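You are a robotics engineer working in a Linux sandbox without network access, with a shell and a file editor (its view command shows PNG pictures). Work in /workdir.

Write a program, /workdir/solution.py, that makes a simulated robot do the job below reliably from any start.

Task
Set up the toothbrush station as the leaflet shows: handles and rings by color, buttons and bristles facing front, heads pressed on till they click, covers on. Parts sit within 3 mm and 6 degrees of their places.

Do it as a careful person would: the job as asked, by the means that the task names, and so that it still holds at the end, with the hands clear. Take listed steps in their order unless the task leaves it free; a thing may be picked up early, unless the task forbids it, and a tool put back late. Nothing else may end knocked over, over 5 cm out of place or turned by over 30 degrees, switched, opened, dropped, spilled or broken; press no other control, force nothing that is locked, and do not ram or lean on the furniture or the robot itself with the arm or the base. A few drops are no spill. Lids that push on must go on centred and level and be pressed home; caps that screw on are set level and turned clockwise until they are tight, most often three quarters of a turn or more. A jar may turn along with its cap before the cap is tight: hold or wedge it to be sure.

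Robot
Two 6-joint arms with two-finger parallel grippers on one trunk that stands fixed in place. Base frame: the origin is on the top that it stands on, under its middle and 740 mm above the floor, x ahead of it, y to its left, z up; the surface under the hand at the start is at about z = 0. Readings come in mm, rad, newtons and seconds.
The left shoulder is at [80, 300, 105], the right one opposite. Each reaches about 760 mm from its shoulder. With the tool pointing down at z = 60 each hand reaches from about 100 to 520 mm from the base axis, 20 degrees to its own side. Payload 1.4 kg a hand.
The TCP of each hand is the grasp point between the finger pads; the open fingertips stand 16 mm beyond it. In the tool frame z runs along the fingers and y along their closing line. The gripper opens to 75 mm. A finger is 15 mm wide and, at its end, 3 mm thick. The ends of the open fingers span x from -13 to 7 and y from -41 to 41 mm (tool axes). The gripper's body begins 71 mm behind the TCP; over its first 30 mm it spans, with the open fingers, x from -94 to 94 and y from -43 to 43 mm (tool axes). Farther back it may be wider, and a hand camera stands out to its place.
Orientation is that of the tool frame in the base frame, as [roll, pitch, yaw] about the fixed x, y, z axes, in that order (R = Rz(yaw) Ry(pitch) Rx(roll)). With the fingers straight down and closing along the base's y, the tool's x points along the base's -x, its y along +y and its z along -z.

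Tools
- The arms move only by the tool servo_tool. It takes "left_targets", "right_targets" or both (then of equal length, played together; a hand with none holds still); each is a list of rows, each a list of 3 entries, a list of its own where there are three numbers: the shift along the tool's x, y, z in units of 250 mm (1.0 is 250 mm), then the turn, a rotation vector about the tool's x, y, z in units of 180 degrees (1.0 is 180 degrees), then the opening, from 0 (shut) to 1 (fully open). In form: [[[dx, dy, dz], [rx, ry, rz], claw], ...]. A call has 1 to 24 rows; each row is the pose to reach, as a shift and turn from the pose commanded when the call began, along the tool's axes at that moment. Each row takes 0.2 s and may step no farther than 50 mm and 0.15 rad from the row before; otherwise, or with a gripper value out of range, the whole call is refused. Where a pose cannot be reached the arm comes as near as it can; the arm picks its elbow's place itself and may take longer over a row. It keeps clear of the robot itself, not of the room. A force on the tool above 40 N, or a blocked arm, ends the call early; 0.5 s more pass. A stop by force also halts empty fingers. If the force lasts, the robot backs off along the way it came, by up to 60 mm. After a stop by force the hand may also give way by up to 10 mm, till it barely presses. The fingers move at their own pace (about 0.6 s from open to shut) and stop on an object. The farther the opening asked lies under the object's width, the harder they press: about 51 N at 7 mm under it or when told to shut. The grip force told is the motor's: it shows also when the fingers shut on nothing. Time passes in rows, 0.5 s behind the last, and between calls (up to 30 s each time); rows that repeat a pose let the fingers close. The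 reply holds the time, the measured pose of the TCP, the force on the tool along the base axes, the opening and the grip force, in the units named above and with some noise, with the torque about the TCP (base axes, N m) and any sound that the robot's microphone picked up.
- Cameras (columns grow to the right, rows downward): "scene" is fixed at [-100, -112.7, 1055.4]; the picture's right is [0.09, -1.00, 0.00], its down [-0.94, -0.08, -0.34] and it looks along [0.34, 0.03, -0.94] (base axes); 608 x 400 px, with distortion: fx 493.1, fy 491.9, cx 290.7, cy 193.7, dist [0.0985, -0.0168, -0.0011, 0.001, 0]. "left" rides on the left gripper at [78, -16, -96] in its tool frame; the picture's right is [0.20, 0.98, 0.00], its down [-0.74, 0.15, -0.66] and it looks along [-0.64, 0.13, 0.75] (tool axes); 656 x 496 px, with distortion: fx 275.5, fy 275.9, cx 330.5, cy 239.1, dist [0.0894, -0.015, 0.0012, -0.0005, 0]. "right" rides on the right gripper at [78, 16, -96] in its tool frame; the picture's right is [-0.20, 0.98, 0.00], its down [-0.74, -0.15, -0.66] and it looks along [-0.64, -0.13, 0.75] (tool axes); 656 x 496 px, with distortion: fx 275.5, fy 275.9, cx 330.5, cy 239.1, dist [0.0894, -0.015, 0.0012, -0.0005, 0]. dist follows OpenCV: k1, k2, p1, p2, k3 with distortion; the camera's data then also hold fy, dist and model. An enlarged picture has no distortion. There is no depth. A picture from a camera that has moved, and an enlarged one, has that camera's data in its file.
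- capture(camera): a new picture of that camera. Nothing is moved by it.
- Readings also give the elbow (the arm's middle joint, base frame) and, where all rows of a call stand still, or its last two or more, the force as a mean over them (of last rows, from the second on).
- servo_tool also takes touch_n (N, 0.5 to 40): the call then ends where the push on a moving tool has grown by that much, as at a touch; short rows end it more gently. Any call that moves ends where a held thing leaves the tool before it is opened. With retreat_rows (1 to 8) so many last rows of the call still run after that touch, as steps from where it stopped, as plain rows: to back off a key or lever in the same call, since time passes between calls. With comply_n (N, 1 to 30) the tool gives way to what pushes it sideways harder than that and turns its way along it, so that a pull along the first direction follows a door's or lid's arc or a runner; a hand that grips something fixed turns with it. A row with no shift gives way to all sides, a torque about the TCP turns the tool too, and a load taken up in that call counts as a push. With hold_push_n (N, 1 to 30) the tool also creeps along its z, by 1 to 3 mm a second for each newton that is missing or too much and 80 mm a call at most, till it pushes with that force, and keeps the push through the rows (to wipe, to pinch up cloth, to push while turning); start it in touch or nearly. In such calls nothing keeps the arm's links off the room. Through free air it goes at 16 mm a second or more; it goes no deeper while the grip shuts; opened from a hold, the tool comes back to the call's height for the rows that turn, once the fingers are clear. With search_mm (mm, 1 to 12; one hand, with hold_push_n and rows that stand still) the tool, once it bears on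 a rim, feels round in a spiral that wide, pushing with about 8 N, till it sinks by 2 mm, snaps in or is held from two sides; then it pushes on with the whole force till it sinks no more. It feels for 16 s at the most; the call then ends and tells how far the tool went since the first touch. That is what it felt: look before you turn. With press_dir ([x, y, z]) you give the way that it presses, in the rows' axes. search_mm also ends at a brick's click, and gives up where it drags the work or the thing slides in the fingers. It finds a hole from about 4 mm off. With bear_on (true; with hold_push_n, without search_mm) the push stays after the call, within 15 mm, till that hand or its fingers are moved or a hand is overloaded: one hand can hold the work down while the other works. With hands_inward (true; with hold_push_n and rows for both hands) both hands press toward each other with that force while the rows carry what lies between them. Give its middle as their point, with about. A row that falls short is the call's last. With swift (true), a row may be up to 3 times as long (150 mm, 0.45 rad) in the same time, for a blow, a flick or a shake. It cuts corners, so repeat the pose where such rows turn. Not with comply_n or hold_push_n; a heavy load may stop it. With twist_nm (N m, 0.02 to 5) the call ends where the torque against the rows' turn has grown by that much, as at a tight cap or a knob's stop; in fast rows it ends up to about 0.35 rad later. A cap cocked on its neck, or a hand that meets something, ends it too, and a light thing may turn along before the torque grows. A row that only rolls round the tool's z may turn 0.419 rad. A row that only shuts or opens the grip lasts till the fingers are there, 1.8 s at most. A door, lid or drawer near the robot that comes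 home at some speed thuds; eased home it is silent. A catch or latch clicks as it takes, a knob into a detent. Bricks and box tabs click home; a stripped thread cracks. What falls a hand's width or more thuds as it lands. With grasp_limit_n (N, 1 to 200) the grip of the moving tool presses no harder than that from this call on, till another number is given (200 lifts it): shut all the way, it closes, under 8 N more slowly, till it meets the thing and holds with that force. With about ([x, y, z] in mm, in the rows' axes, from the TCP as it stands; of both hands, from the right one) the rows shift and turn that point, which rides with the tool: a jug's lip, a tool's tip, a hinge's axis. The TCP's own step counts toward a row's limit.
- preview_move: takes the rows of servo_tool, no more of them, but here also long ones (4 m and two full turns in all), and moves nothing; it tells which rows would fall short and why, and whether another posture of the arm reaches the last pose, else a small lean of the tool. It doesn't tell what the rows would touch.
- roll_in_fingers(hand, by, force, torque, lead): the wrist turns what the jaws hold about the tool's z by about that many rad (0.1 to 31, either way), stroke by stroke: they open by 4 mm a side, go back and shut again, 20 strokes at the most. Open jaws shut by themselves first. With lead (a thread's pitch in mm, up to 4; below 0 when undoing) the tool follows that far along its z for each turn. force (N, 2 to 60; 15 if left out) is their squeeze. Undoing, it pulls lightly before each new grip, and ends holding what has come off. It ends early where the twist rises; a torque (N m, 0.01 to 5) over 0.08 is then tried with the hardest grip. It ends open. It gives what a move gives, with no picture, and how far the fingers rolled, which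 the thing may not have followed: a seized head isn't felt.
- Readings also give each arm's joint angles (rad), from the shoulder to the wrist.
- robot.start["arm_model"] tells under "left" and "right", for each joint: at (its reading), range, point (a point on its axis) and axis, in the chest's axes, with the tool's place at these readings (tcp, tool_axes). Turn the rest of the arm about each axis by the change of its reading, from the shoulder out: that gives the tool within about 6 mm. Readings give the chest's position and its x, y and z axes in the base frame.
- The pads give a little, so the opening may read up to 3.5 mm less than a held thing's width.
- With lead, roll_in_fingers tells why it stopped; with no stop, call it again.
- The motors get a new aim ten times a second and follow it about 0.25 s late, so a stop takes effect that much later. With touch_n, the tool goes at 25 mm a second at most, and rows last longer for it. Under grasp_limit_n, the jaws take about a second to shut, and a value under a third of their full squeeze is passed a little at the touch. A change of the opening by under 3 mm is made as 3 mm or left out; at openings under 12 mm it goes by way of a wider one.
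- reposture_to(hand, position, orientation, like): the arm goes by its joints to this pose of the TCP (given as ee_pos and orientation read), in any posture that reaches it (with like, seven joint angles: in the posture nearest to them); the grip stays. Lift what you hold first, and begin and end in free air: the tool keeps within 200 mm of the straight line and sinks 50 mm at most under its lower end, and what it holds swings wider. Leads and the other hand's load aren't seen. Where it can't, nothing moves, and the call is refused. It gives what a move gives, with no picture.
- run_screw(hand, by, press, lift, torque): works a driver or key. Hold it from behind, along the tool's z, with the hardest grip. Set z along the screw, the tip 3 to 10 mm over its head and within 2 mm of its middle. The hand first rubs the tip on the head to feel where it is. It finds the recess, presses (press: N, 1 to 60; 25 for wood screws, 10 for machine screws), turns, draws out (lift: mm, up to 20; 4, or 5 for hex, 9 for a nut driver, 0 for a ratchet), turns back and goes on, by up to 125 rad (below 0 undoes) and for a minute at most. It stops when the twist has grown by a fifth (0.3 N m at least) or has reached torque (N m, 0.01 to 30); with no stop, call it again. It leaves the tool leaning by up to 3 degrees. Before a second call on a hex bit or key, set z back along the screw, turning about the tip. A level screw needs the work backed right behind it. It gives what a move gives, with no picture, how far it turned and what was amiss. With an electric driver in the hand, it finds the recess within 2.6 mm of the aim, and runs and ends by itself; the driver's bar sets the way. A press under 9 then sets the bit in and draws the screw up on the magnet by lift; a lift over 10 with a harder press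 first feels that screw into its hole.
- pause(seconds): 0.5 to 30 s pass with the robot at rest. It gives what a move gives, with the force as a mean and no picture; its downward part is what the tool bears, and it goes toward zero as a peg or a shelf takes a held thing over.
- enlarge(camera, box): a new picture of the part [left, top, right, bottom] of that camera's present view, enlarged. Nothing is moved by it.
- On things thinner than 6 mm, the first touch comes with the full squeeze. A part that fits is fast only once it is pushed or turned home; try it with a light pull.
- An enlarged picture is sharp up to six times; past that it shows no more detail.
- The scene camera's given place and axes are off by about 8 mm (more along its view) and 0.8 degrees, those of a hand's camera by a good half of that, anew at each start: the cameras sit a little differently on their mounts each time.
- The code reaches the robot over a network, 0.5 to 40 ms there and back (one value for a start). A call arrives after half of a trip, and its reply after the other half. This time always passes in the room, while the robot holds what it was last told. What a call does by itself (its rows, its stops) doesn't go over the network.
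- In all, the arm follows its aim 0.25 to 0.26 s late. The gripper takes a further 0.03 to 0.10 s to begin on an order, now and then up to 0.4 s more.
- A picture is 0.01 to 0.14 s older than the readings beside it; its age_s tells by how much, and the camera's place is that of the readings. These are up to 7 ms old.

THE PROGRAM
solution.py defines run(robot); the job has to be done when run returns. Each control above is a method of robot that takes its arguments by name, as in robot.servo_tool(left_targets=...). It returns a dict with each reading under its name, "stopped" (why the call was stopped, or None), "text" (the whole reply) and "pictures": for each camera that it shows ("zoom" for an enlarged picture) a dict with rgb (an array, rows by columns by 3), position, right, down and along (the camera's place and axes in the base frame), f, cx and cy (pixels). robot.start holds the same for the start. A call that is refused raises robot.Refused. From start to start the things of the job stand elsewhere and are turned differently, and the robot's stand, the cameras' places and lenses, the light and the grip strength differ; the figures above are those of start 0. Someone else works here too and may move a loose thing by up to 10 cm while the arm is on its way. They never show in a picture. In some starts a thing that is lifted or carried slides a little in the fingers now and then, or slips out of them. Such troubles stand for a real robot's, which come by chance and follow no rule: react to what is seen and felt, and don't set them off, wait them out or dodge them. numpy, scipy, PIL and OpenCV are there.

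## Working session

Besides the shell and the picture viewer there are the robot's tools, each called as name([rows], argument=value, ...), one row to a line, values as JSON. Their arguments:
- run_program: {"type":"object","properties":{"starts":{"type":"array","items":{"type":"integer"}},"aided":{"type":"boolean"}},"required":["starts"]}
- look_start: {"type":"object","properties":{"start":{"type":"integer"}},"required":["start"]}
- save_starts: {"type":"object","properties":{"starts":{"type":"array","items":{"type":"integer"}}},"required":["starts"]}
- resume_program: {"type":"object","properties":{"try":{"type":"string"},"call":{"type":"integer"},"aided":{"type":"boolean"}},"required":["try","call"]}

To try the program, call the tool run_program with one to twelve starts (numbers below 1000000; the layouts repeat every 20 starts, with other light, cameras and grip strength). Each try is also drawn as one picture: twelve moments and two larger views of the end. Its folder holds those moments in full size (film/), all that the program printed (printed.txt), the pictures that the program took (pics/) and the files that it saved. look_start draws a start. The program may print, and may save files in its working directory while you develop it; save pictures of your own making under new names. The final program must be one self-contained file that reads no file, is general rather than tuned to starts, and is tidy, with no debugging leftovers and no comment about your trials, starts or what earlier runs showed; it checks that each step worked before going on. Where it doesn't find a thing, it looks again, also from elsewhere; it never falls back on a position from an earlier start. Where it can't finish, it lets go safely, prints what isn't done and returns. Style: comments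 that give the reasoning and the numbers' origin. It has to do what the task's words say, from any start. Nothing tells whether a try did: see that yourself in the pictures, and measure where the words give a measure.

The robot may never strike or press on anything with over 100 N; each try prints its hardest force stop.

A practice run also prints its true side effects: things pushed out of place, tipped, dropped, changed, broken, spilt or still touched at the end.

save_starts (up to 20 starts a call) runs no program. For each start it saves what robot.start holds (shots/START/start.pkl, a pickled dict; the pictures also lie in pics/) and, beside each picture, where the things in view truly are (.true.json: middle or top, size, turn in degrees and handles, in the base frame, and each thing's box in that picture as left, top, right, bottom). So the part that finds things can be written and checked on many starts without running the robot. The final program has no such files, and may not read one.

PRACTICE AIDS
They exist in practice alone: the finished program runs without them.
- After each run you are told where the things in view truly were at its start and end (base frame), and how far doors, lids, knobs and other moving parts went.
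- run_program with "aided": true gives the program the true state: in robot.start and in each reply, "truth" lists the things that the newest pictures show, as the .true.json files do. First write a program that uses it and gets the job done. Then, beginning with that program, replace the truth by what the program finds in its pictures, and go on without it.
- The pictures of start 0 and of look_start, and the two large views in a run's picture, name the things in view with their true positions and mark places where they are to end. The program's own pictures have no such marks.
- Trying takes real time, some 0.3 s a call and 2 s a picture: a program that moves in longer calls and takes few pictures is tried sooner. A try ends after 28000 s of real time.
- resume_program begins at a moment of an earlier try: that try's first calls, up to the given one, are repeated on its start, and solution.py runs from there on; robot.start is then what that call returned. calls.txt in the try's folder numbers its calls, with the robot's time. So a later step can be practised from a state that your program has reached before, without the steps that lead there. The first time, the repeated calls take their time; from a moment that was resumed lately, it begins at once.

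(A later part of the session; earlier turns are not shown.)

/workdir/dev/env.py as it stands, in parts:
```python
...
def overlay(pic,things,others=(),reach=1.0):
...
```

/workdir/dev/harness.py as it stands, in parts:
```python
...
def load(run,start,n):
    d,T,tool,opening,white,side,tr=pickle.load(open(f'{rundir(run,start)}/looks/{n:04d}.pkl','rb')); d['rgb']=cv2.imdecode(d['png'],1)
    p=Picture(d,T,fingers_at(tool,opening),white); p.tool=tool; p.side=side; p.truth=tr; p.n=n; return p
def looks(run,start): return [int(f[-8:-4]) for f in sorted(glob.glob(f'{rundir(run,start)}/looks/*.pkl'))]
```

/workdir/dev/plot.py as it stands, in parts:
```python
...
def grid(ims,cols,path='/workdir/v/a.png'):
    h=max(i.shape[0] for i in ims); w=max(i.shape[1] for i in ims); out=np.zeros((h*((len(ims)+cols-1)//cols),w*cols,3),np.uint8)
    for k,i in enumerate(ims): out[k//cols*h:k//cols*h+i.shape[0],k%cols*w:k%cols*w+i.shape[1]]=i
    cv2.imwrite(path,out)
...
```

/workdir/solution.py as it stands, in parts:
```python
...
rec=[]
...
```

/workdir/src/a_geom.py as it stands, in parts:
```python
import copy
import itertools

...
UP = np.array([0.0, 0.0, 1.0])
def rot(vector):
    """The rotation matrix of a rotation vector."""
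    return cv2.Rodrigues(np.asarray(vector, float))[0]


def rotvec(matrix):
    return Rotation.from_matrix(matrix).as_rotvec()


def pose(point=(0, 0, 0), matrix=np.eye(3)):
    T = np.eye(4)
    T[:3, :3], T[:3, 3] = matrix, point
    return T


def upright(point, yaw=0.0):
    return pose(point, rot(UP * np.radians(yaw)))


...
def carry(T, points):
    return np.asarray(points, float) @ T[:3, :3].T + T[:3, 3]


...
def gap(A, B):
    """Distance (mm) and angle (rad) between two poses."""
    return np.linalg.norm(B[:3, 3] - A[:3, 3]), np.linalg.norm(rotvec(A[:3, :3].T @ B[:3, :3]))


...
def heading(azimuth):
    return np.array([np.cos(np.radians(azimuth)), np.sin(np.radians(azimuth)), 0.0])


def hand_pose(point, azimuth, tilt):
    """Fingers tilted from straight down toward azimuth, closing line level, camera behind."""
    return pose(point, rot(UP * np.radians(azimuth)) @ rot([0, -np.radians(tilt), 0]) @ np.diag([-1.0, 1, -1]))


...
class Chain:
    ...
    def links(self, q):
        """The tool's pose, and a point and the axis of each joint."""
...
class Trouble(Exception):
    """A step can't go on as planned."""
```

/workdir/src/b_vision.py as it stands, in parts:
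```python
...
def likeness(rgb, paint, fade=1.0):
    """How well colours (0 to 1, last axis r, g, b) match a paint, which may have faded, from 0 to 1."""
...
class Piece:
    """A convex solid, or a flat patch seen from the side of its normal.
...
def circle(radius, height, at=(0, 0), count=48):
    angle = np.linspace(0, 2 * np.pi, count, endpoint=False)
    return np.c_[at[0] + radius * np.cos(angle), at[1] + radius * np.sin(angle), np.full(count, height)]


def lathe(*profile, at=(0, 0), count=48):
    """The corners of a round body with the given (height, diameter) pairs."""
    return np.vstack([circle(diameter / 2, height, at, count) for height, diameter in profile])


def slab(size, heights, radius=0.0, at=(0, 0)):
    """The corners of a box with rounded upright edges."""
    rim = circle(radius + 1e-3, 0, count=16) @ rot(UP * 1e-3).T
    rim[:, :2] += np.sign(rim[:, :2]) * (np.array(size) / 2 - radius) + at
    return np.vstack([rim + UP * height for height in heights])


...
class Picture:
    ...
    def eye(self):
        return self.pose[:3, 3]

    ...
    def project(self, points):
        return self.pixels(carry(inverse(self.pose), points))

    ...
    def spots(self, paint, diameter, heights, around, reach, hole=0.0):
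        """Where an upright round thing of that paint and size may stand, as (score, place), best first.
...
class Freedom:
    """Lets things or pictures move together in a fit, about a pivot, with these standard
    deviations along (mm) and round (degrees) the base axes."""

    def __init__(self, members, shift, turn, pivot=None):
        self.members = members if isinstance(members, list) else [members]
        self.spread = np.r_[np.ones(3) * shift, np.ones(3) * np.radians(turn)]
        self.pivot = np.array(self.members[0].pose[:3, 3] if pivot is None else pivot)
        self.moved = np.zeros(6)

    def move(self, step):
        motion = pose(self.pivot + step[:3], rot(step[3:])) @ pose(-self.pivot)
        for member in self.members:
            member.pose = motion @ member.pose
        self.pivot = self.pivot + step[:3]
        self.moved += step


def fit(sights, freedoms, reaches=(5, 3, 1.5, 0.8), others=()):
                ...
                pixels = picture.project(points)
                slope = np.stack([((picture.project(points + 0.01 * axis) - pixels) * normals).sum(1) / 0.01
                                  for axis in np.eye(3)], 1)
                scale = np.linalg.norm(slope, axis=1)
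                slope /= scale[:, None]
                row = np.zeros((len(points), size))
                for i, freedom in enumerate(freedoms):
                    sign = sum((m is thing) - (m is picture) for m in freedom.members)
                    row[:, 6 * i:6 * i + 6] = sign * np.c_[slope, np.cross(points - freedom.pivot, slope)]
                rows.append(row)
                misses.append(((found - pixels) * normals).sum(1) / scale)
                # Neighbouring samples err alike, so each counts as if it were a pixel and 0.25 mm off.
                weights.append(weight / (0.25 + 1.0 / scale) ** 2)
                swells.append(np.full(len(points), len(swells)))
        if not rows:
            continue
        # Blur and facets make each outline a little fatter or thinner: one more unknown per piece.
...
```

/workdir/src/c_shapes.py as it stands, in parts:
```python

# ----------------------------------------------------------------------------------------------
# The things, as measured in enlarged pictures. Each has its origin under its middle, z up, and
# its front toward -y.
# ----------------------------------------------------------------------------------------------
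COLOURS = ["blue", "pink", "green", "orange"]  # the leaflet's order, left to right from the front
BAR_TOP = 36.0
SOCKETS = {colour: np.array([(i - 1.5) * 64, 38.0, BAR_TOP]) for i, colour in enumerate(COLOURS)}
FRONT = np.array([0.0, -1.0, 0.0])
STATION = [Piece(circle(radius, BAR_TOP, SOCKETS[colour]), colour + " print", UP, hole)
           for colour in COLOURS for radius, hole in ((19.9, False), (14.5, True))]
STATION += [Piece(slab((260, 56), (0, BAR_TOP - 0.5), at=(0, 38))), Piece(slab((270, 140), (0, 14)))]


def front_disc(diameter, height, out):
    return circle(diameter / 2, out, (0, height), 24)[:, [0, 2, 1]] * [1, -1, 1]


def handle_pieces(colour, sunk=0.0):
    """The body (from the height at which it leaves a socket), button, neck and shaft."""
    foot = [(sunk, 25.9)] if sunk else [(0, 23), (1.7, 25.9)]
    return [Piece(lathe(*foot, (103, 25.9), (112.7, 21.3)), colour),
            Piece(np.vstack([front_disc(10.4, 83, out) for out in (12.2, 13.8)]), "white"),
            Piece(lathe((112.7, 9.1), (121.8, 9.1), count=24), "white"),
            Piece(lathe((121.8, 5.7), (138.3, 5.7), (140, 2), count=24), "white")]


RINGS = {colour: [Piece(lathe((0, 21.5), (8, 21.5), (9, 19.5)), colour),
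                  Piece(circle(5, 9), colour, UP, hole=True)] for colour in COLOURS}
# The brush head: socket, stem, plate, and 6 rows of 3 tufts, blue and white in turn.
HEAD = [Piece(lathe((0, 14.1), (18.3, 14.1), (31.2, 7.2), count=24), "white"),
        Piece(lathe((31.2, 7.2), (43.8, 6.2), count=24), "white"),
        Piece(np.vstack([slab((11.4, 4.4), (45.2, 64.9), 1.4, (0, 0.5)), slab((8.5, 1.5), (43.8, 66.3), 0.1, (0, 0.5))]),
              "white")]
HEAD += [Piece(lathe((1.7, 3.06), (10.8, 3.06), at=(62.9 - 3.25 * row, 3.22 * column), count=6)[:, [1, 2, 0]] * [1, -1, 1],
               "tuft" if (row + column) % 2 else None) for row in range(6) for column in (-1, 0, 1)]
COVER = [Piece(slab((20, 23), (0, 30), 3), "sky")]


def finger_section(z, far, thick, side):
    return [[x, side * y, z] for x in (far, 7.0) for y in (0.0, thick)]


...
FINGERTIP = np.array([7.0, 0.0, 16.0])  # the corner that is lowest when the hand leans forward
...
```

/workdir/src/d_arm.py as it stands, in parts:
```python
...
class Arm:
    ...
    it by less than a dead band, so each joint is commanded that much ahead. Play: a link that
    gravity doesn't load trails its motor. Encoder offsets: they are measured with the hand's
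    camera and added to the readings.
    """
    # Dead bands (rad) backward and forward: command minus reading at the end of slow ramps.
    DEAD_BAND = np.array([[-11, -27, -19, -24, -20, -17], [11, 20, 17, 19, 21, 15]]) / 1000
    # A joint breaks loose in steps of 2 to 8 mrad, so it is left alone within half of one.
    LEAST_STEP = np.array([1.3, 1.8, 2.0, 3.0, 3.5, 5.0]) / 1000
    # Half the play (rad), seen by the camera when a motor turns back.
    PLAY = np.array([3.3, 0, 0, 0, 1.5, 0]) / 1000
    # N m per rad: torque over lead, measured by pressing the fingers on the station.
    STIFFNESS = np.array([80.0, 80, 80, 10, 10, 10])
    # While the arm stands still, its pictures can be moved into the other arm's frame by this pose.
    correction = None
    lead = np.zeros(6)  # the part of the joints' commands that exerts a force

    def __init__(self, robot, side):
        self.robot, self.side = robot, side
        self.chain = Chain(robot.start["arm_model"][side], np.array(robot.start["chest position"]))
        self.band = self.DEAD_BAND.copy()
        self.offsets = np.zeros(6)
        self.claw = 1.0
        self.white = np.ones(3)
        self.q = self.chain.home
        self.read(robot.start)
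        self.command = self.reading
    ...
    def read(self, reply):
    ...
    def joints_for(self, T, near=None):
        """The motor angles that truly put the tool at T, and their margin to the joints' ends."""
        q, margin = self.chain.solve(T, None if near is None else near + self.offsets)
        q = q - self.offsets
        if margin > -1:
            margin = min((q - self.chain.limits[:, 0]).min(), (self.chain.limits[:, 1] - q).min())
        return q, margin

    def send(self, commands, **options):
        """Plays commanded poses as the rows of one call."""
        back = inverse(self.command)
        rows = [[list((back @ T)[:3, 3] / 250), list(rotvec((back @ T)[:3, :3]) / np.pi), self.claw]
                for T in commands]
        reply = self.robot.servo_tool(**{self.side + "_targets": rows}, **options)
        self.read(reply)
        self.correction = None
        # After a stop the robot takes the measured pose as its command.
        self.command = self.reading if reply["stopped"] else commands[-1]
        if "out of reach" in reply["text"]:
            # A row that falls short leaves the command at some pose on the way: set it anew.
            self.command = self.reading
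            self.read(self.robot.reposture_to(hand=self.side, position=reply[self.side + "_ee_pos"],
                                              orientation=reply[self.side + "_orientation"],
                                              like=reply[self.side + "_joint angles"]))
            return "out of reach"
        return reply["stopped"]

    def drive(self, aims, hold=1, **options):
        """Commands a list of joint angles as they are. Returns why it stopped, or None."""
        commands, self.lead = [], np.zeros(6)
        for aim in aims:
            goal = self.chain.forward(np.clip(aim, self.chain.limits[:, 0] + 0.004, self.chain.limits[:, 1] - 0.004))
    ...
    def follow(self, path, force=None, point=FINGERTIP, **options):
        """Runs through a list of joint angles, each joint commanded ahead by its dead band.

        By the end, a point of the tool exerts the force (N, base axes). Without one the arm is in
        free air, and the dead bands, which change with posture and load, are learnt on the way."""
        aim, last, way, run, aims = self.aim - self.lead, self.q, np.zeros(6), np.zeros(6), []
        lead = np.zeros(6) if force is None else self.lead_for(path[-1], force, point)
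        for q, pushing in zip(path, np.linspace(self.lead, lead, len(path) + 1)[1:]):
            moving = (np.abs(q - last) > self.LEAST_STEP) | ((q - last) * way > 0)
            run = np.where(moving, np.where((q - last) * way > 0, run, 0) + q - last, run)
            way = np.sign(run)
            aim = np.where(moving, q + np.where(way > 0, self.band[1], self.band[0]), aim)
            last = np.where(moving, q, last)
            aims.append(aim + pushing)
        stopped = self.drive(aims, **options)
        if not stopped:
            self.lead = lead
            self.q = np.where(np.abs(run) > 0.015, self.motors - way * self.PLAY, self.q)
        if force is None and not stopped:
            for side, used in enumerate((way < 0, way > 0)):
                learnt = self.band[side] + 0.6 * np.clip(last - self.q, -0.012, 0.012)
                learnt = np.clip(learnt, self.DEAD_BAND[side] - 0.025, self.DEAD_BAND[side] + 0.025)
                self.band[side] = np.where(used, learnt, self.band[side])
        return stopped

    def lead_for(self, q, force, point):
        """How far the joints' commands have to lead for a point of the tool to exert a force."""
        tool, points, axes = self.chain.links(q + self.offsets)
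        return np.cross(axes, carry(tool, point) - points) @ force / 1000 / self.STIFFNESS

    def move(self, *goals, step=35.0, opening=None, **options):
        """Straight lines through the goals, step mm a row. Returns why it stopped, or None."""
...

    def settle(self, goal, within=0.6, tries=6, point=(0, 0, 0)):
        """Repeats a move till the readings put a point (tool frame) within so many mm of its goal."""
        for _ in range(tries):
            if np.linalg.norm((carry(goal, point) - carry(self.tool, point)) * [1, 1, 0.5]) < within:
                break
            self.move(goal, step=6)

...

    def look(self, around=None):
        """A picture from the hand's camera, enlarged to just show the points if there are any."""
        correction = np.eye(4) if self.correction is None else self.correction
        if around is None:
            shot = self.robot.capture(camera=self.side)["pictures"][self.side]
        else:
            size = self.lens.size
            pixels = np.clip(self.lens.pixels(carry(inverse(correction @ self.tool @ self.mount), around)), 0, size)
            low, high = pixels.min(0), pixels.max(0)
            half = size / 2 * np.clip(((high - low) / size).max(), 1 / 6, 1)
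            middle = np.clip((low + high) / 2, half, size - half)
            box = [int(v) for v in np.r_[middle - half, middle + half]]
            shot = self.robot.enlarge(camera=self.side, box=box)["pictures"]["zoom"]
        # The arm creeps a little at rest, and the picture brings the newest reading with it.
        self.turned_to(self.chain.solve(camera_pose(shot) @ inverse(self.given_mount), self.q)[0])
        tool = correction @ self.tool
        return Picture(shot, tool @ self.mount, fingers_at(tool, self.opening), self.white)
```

```bash
cd /workdir; cat > /tmp/a.py <<'EOF'
import pickle,numpy as np,sys
sys.path.insert(0,'dev')
from plot import *
R=pickle.load(open('runs/020_start0/rec.pkl','rb'))
ims=[]
for j in range(6):
    S=[]
    im=np.full((260,330,3),255,np.uint8); f=lambda x,y:(int(165+x*5),int(130-y*5))
    cv2.line(im,f(-30,-30),f(30,30),(200,200,200)); cv2.line(im,f(-30,0),f(30,0),(200,200,200)); cv2.line(im,f(0,-30),f(0,30),(200,200,200))
    for t in range(-30,31,5): cv2.line(im,f(t,-.6),f(t,.6),0)
    e=[];st=[]
    for q0,m0,x,b,q1,m1,h,rows in R:
        cv2.circle(im,f(x[j]*1000,(q1-q0)[j]*1000),2,(0,0,220) if h==1 else (200,0,0),-1)
        (e if abs(x[j])>1e-9 else st).append((q1-q0-x)[j]*1000)
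    cv2.putText(im,f'j{j+1} n={len(e)} sd={np.std(e) if e else 0:.1f} still={np.std(st):.2f}',(5,15),0,.45,0); ims.append(im)
grid(ims,3)
print(np.round(np.array([r[3] for r in R[::14]])*1000).astype(int).reshape(-1,12))
EOF
python3 /tmp/a.py
```

```text
[[-12 -26 -18 -21 -18 -16  10  19  17  19  19  11]
 [-10 -35 -18 -26 -21 -14  11  18  23  21  20  14]
 [-10 -31 -21 -27 -19 -14  10  15  25  24  18  12]
 [ -8 -34 -18 -25 -20 -14  11  15  24  19  24  12]
 [-10 -35 -21 -26 -21 -12  12  19  23  21  22  14]
 [ -9 -34 -19 -32 -20 -12  13  17  30  21  22  12]]
```

View /workdir/v/a.png

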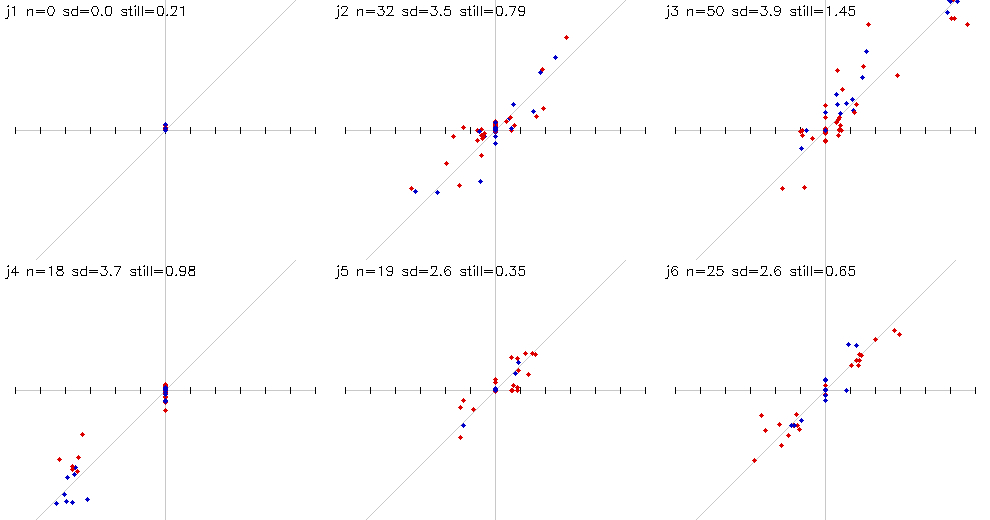

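```bash
cd /workdir
cat > /tmp/a.py <<'EOF'
exec(open('/workdir/dev/env.py').read())
from plot import *
print(looks(19,0)[:4],looks(12,14),looks(12,2))
p=load(19,0,looks(19,0)[0]); ims=[overlay(p,[])[::-1,::-1]]
for paint in ('tuft','sky'):
    print(paint,[(round(s,2),pl[:2]) for s,pl in p.spots(paint,10,(50,68),(330,190),150)][:9])
    m=likeness(cv2.GaussianBlur(p.levels[0],(0,0),.8),paint); ims.append(cv2.cvtColor((m*255).astype(np.uint8),8)[::-1,::-1])
u=p.project(np.array([[352,160,60.]]))[0].astype(int); c=p.levels[0][u[1]-60:u[1]+40,u[0]-66:u[0]+66]
ims.append(cv2.resize((np.clip(c[::-1,::-1,::-1],0,1)*255).astype(np.uint8),(656,496),interpolation=0))
grid(ims,2)
EOF
python3 /tmp/a.py
```

```text
[157, 159, 161, 165] [3, 5, 7, 9, 11, 15, 17, 19, 21, 23, 25, 27, 30, 51, 53, 68, 71, 73, 75, 77] [3, 5, 7, 9, 11, 13, 15, 17, 19, 23, 25, 27, 29, 31, 33, 35, 37, 40, 47, 49, 68, 70, 73, 75, 77, 79]
tuft [(np.float64(0.7), array([218., 146.]))]
sky [(np.float64(0.73), array([340., 164.])), (np.float64(0.6), array([342., 224.])), (np.float64(0.46), array([336., 282.])), (np.float64(0.35), array([202., 176.])), (np.float64(0.34), array([208., 148.])), (np.float64(0.32), array([202., 216.])), (np.float64(0.32), array([208., 166.])), (np.float64(0.31), array([338., 254.])), (np.float64(0.3), array([222., 148.]))]
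```

View /workdir/v/a.png

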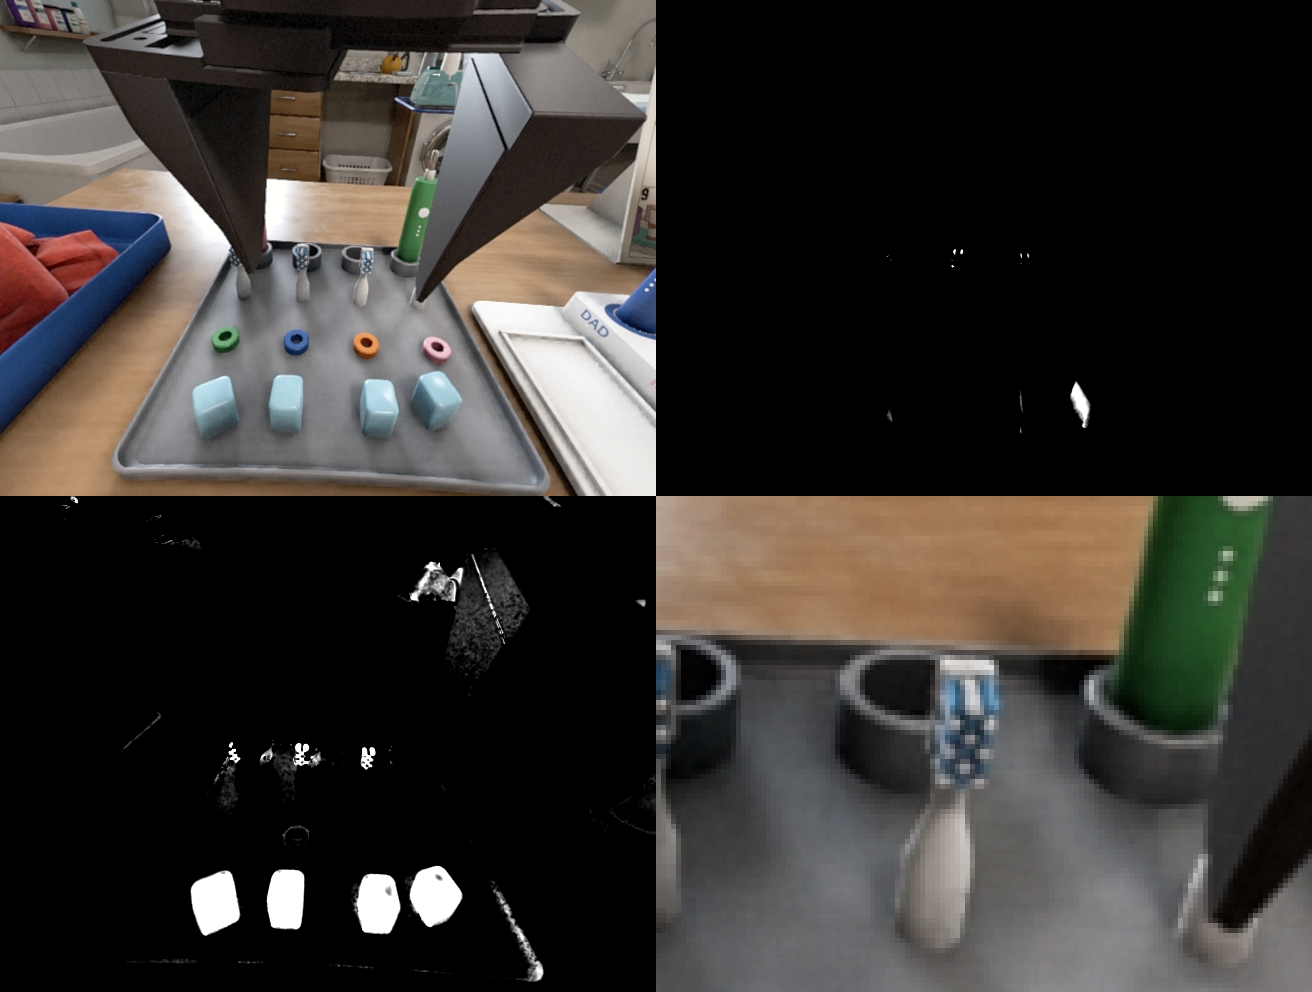

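```bash
cd /workdir; cp -r src /tmp/src_old; python3 - <<'EOF'
import re
def sub(path,a,b,count=1):
    s=open(path).read(); assert a in s,(path,a); open(path,'w').write(s.replace(a,b,count))
sub('src/a_geom.py','import copy\n','import collections\nimport copy\n')
# Freedom with axes
sub('src/b_vision.py','''    deviations along (mm) and round (degrees) the base axes."""

    def __init__(self, members, shift, turn, pivot=None):
        self.members = members if isinstance(members, list) else [members]
''','''    deviations along (mm) and round (degrees) the axes."""

    def __init__(self, members, shift, turn, pivot=None, axes=np.eye(3)):
        self.members, self.axes = members if isinstance(members, list) else [members], axes
''')
sub('src/b_vision.py','''        motion = pose(self.pivot + step[:3], rot(step[3:])) @ pose(-self.pivot)
        for member in self.members:
            member.pose = motion @ member.pose
        self.pivot = self.pivot + step[:3]
''','''        pivot = self.pivot + self.axes @ step[:3]
        motion = pose(pivot, rot(self.axes @ step[3:])) @ pose(-self.pivot)
        for member in self.members:
            member.pose = motion @ member.pose
        self.pivot = pivot
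''')
sub('src/b_vision.py','''                    row[:, 6 * i:6 * i + 6] = sign * np.c_[slope, np.cross(points - freedom.pivot, slope)]''',
'''                    row[:, 6 * i:6 * i + 6] = sign * np.c_[slope @ freedom.axes,
                                                           np.cross(points - freedom.pivot, slope) @ freedom.axes]''')
# Arm
sub('src/d_arm.py','''    # Half the play''','''    # The scatter (rad) of the places at which the joints stick again.
    SCATTER = np.array([2.5, 2, 2, 2.5, 2.5, 4]) / 1000
    # In a fine move, 1 mm sideways counts as much as 2.5 mm of height or 2 degrees.
    WEIGHTS = np.array([1, 1, 0.4, 29, 29, 29])
    # Half the play''')
sub('src/d_arm.py','''that exerts a force

''','''that exerts a force
    load = hold = None  # the part in the fingers, and its pose in the tool's frame

''')
s=open('src/d_arm.py').read()
i=s.index('    def settle('); j=s.index('    def look(')
s=s[:i]+'''    def miss(self, goal, point):
        """The weighted shift of a point (tool frame) and turn that would take the tool to the goal."""
        tool = self.tool
        return np.r_[carry(goal, point) - carry(tool, point), rotvec(goal[:3, :3] @ tool[:3, :3].T)] * self.WEIGHTS

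    def nudge(self, goal, point=(0, 0, 0), learn=True):
        """A fine move of a few mm.

        Each joint that is stirred adds its scatter, so only the set of joints with the least expected
        error moves. The commands end in the middle of the dead bands, where nothing creeps."""
        tool, points, axes = self.chain.links(self.q + self.offsets)
        J = (np.hstack([np.cross(axes, carry(tool, point) - points), axes]) * self.WEIGHTS).T
        miss = self.miss(goal, point)
        steps = [np.linalg.lstsq(J * used, miss, rcond=1e-6)[0] * used
                 for used in map(np.array, itertools.product((0, 1), repeat=6))]
        step = min(steps[1:], key=lambda x: ((miss - J @ x) ** 2).sum() + ((J * self.SCATTER * (x != 0)) ** 2).sum())
        start, rest = np.where(step == 0, self.motors, self.q), self.band.mean(0)
        lead = np.select([step < 0, step > 0], self.band, rest)
        shares = np.linspace(0, 1, int(np.linalg.norm(miss[:3] / self.WEIGHTS[:3]) / 4) + 2)[1:]
        self.drive([start + share * step + lead for share in [*shares, 1, 1]] + [start + step + rest], hold=0)
        if learn:
            self.learn(np.sign(step), start + step)

    def settle(self, goal, point=(0, 0, 0), within=0.65, tries=3):
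        """Moves till the readings put a point of the tool within so many mm of its goal."""
        if np.linalg.norm(carry(goal, point) - carry(self.tool, point)) > 8 or gap(goal, self.tool)[1] > 0.05:
            self.move(goal, step=8)
        for _ in range(tries):
            if np.linalg.norm(self.miss(goal, point)) > within:
                self.nudge(goal, point)

    def press(self, goal, force, point):
        """Pushes straight down with a point of the tool, as if that stood at the goal.

        A command that simply lay below the point would bend the soft wrist and make the hand skid."""
        q = self.joints_for(goal, self.q)[0]
        lead = self.lead_for(q, -force * UP, point)
        rows = int(np.abs(lead - self.lead).max() / 0.04) + 2
        self.drive([q + self.band.mean(0) + pushing for pushing in np.linspace(self.lead, lead, rows + 1)[1:]])
        self.lead = lead

    def relax(self):
        """Stops pushing, without moving."""
        self.drive([self.motors + self.band.mean(0)])

    def grip(self, opening, **options):
        """Moves only the fingers."""
        self.claw = float(np.clip(opening / 75, 0, 1))
        if opening:
            self.load = None
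        self.send([self.command], **options)

'''+s[j:]
a=s.index("        if force is None and not stopped:"); b=s.index("    def lead_for")
s=s[:a]+'''            if force is None:
                self.learn(way, last)
        return stopped

    def learn(self, way, wanted):
        """Corrects the dead bands of the joints that went one way (+1, -1) toward wanted angles."""
        for side, used in enumerate((way < 0, way > 0)):
            learnt = self.band[side] + 0.55 * np.clip(wanted - self.q, -0.012, 0.012)
            learnt = np.clip(learnt, self.DEAD_BAND[side] - 0.025, self.DEAD_BAND[side] + 0.025)
            self.band[side] = np.where(used, learnt, self.band[side])

'''+s[b:]
s=s.replace('''            return "out of reach"
        return reply["stopped"]
''','''            return "out of reach"
        if self.load is not None:
            self.load.pose = self.tool @ self.hold
            if self.opening < self.load.least_width / 2:
                raise Trouble("the %s slipped out of the fingers" % self.load.name)
        return reply["stopped"]
''')
s=s.replace('''        self.correction = None
        # After a stop''','''        self.correction = None
        self.snapped |= "heard: snap" in reply["text"]
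        # After a stop''')
s=s.replace('''    load = hold = None ''','''    snapped = False  # whether a snap has been heard
    load = hold = None ''')
s=s.replace('''        tool = correction @ self.tool
        return Picture''','''        tool = correction @ self.tool
        if self.load is not None:
            self.load.pose = tool @ self.hold
        return Picture''')
open('src/d_arm.py','w').write(s)

s=open('src/c_shapes.py').read()
i=s.index('def front_disc'); j=s.index('def finger_section')
s=s[:i]+s[j:]
open('src/c_shapes.py','w').write(s)
open('src/c_tparts.py','w').write('''

# ----------------------------------------------------------------------------------------------
# The parts: how each kind is recognised, gripped and fitted
# ----------------------------------------------------------------------------------------------
Grip = collections.namedtuple("Grip", "cost pose width")  # the hand's pose is given in the part's frame
Blob = collections.namedtuple("Blob", "diameter heights hole ahead", defaults=(0.0, 0.0))


def facing_front(corners):
    """Turns corners that were made along z so that they stand out of a part's front."""
    return corners[:, [0, 2, 1]] * [1, -1, 1]


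class Part(Thing):
    period = 15  # the yaw after which it looks the same; round parts are tried in steps this wide
    blob = None  # the round patch of paint by which it is first picked out
    tips = None  # how far the fingertips stay short of its axis, and above its foot
    widths = None  # its width between the fingers, for each direction from which they may come
    tilt = 30  # the hand's tilt that suits it best
    squeeze = 200  # N: no limit
    entries = None  # the heights over its seat at which it has to find its way onto or into something
    pushes = (4,)  # N: the forces with which it is seated, until it snaps
    snaps = False

    def __init__(self, name, paint, pieces, carrier, seat):
        """seat is its place in the frame of the thing that is to carry it."""
        super().__init__(pieces, None)
        self.name, self.paint, self.carrier, self.seat = name, paint, carrier, seat
        self.seated = False
        self.height = max(piece.corners[:, 2].max() for piece in pieces)
        self.least_width = min(self.widths.values())

    @property
    def place(self):
        return self.carrier.pose @ self.seat

    @property
    def round(self):
        return self.period < 90

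    def alike(self, where):
        """The poses that can't be told from this one."""
        return [where @ upright((0, 0, 0), yaw) for yaw in range(0, 360, self.period)]

    def grips(self):
        short, height = self.tips
        return [Grip(abs(tilt - self.tilt) / 30 + abs(turn) / 90,
                     hand_pose(height * UP - short * heading(90 + turn), 90 + turn, tilt) @ pose(-FINGERTIP), width)
                for turn, width in self.widths.items() for tilt in range(-10, 45, 4)]

    def lift(self, grip):
        """The rise that takes the fingertips 10 mm over its top, and a held part over the collars."""
        return max(45.0, self.height + 10 - carry(grip.pose, FINGERTIP)[2])


class Handle(Part):
    period, blob, tips, entries = 360, Blob(25.9, (20, 112)), (-2, 63), (24,)
    widths = dict.fromkeys((0, -20, 20, -45, 45, -135, 135, 180), 25.9)

    def __init__(self, colour, station):
        pieces = [Piece(lathe((0, 23), (1.7, 25.9), (103, 25.9), (112.7, 21.3)), colour),
                  Piece(facing_front(lathe((12.2, 10.4), (13.8, 10.4), at=(0, 83), count=24)), "white"),  # button
                  Piece(lathe((112.7, 9.1), (121.8, 9.1), count=24), "white"),  # neck
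                  Piece(lathe((121.8, 5.7), (138.3, 5.7), (140, 2), count=24), "white")]  # shaft
        super().__init__(colour + " handle", colour, pieces, station, pose(SOCKETS[colour] - 24 * UP))


class Ring(Part):
    """It passes the shaft's tip, then the neck, and rests on the handle's shoulder."""
    blob, tips, widths, entries = Blob(21.5, (0, 8.9), 10.4), (3, 1.2), {0: 21.5}, (27.3, 9.1)

    def __init__(self, handle):
        pieces = [Piece(lathe((0, 19.5), (1, 21.5), (8.15, 21.5), (8.9, 20)), handle.paint),
                  Piece(circle(5.2, 8.9), handle.paint, UP, hole=True)]
        super().__init__(handle.paint + " ring", handle.paint, pieces, handle, pose(112.7 * UP))


class Head(Part):
    """The fingers take its flat plate, and their tips bear on its cone when it is pressed."""
    period, blob, tips, tilt = 360, Blob(10, (46, 64), ahead=6), (0, 25), 34
    widths, entries, pushes, snaps = {0: 11.4, 180: 11.4}, (18.2,), (8, 14, 19, 24, 29, 34), True

    def __init__(self, handle):
        plate = np.vstack([slab((11.4, 4.4), (45.2, 64.9), 1.4, (0, 0.5)), slab((8.5, 1.5), (43.8, 66.3), 0.1, (0, 0.5))])
        pieces = [Piece(lathe((0, 14.1), (18.3, 14.1), (31.2, 7.2), count=24), "white"),
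                  Piece(lathe((31.2, 7.2), (43.8, 6.2), count=24), "white"), Piece(plate, "white")]
        # 6 rows of 3 tufts, blue and white in turn.
        pieces += [Piece(facing_front(lathe((1.7, 3.06), (10.8, 3.06), at=(3.22 * column, 62.9 - 3.25 * row), count=6)
                                      @ np.eye(3)), "tuft" if (row + column) % 2 else None)
                   for row in range(6) for column in (-1, 0, 1)]
        super().__init__("head of the %s brush" % handle.paint, "sky", pieces, handle, pose(121.8 * UP))


class Cover(Part):
    period, blob, tips, tilt = 180, Blob(24, (0, 30)), (2, 10), 34
    widths, entries, pushes = {0: 20, 90: 23}, (28,), (5, 10)

    def __init__(self, head):
        body = np.vstack([slab((20, 23), (0, 27.5), 4.6), slab((18.5, 21.5), (29.25,), 3.9), slab((15, 18), (30,), 2.6)])
        super().__init__(head.name.replace("head", "cover"), "sky", [Piece(body, "sky")], head, pose([0, -3.5, 38]))
''')
EOF
python3 - <<'EOF'
exec(open('/workdir/dev/env.py').read())
# compare the tufts with the old model
old=[lathe((1.7, 3.06), (10.8, 3.06), at=(62.9 - 3.25 * row, 3.22 * column), count=6)[:, [1, 2, 0]] * [1, -1, 1] for row in range(6) for column in (-1,0,1)]
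h=Head(Handle('blue',None)); print(old[0]); print(h.pieces[3].corners)
EOF
```

```text
[[ -3.22  -1.7   64.43]
 [ -1.89  -1.7   63.66]
 [ -1.89  -1.7   62.13]
 [ -3.22  -1.7   61.37]
 [ -4.55  -1.7   62.13]
 [ -4.55  -1.7   63.66]
 [ -3.22 -10.8   64.43]
 [ -1.89 -10.8   63.66]
 [ -1.89 -10.8   62.13]
 [ -3.22 -10.8   61.37]
 [ -4.55 -10.8   62.13]
 [ -4.55 -10.8   63.66]]
[[ -1.69  -1.7   62.9 ]
 [ -2.46  -1.7   64.23]
 [ -3.98  -1.7   64.23]
 [ -4.75  -1.7   62.9 ]
 [ -3.99  -1.7   61.57]
 [ -2.46  -1.7   61.57]
 [ -1.69 -10.8   62.9 ]
 [ -2.46 -10.8   64.23]
 [ -3.98 -10.8   64.23]
 [ -4.75 -10.8   62.9 ]
 [ -3.99 -10.8   61.57]
 [ -2.46 -10.8   61.57]]
```

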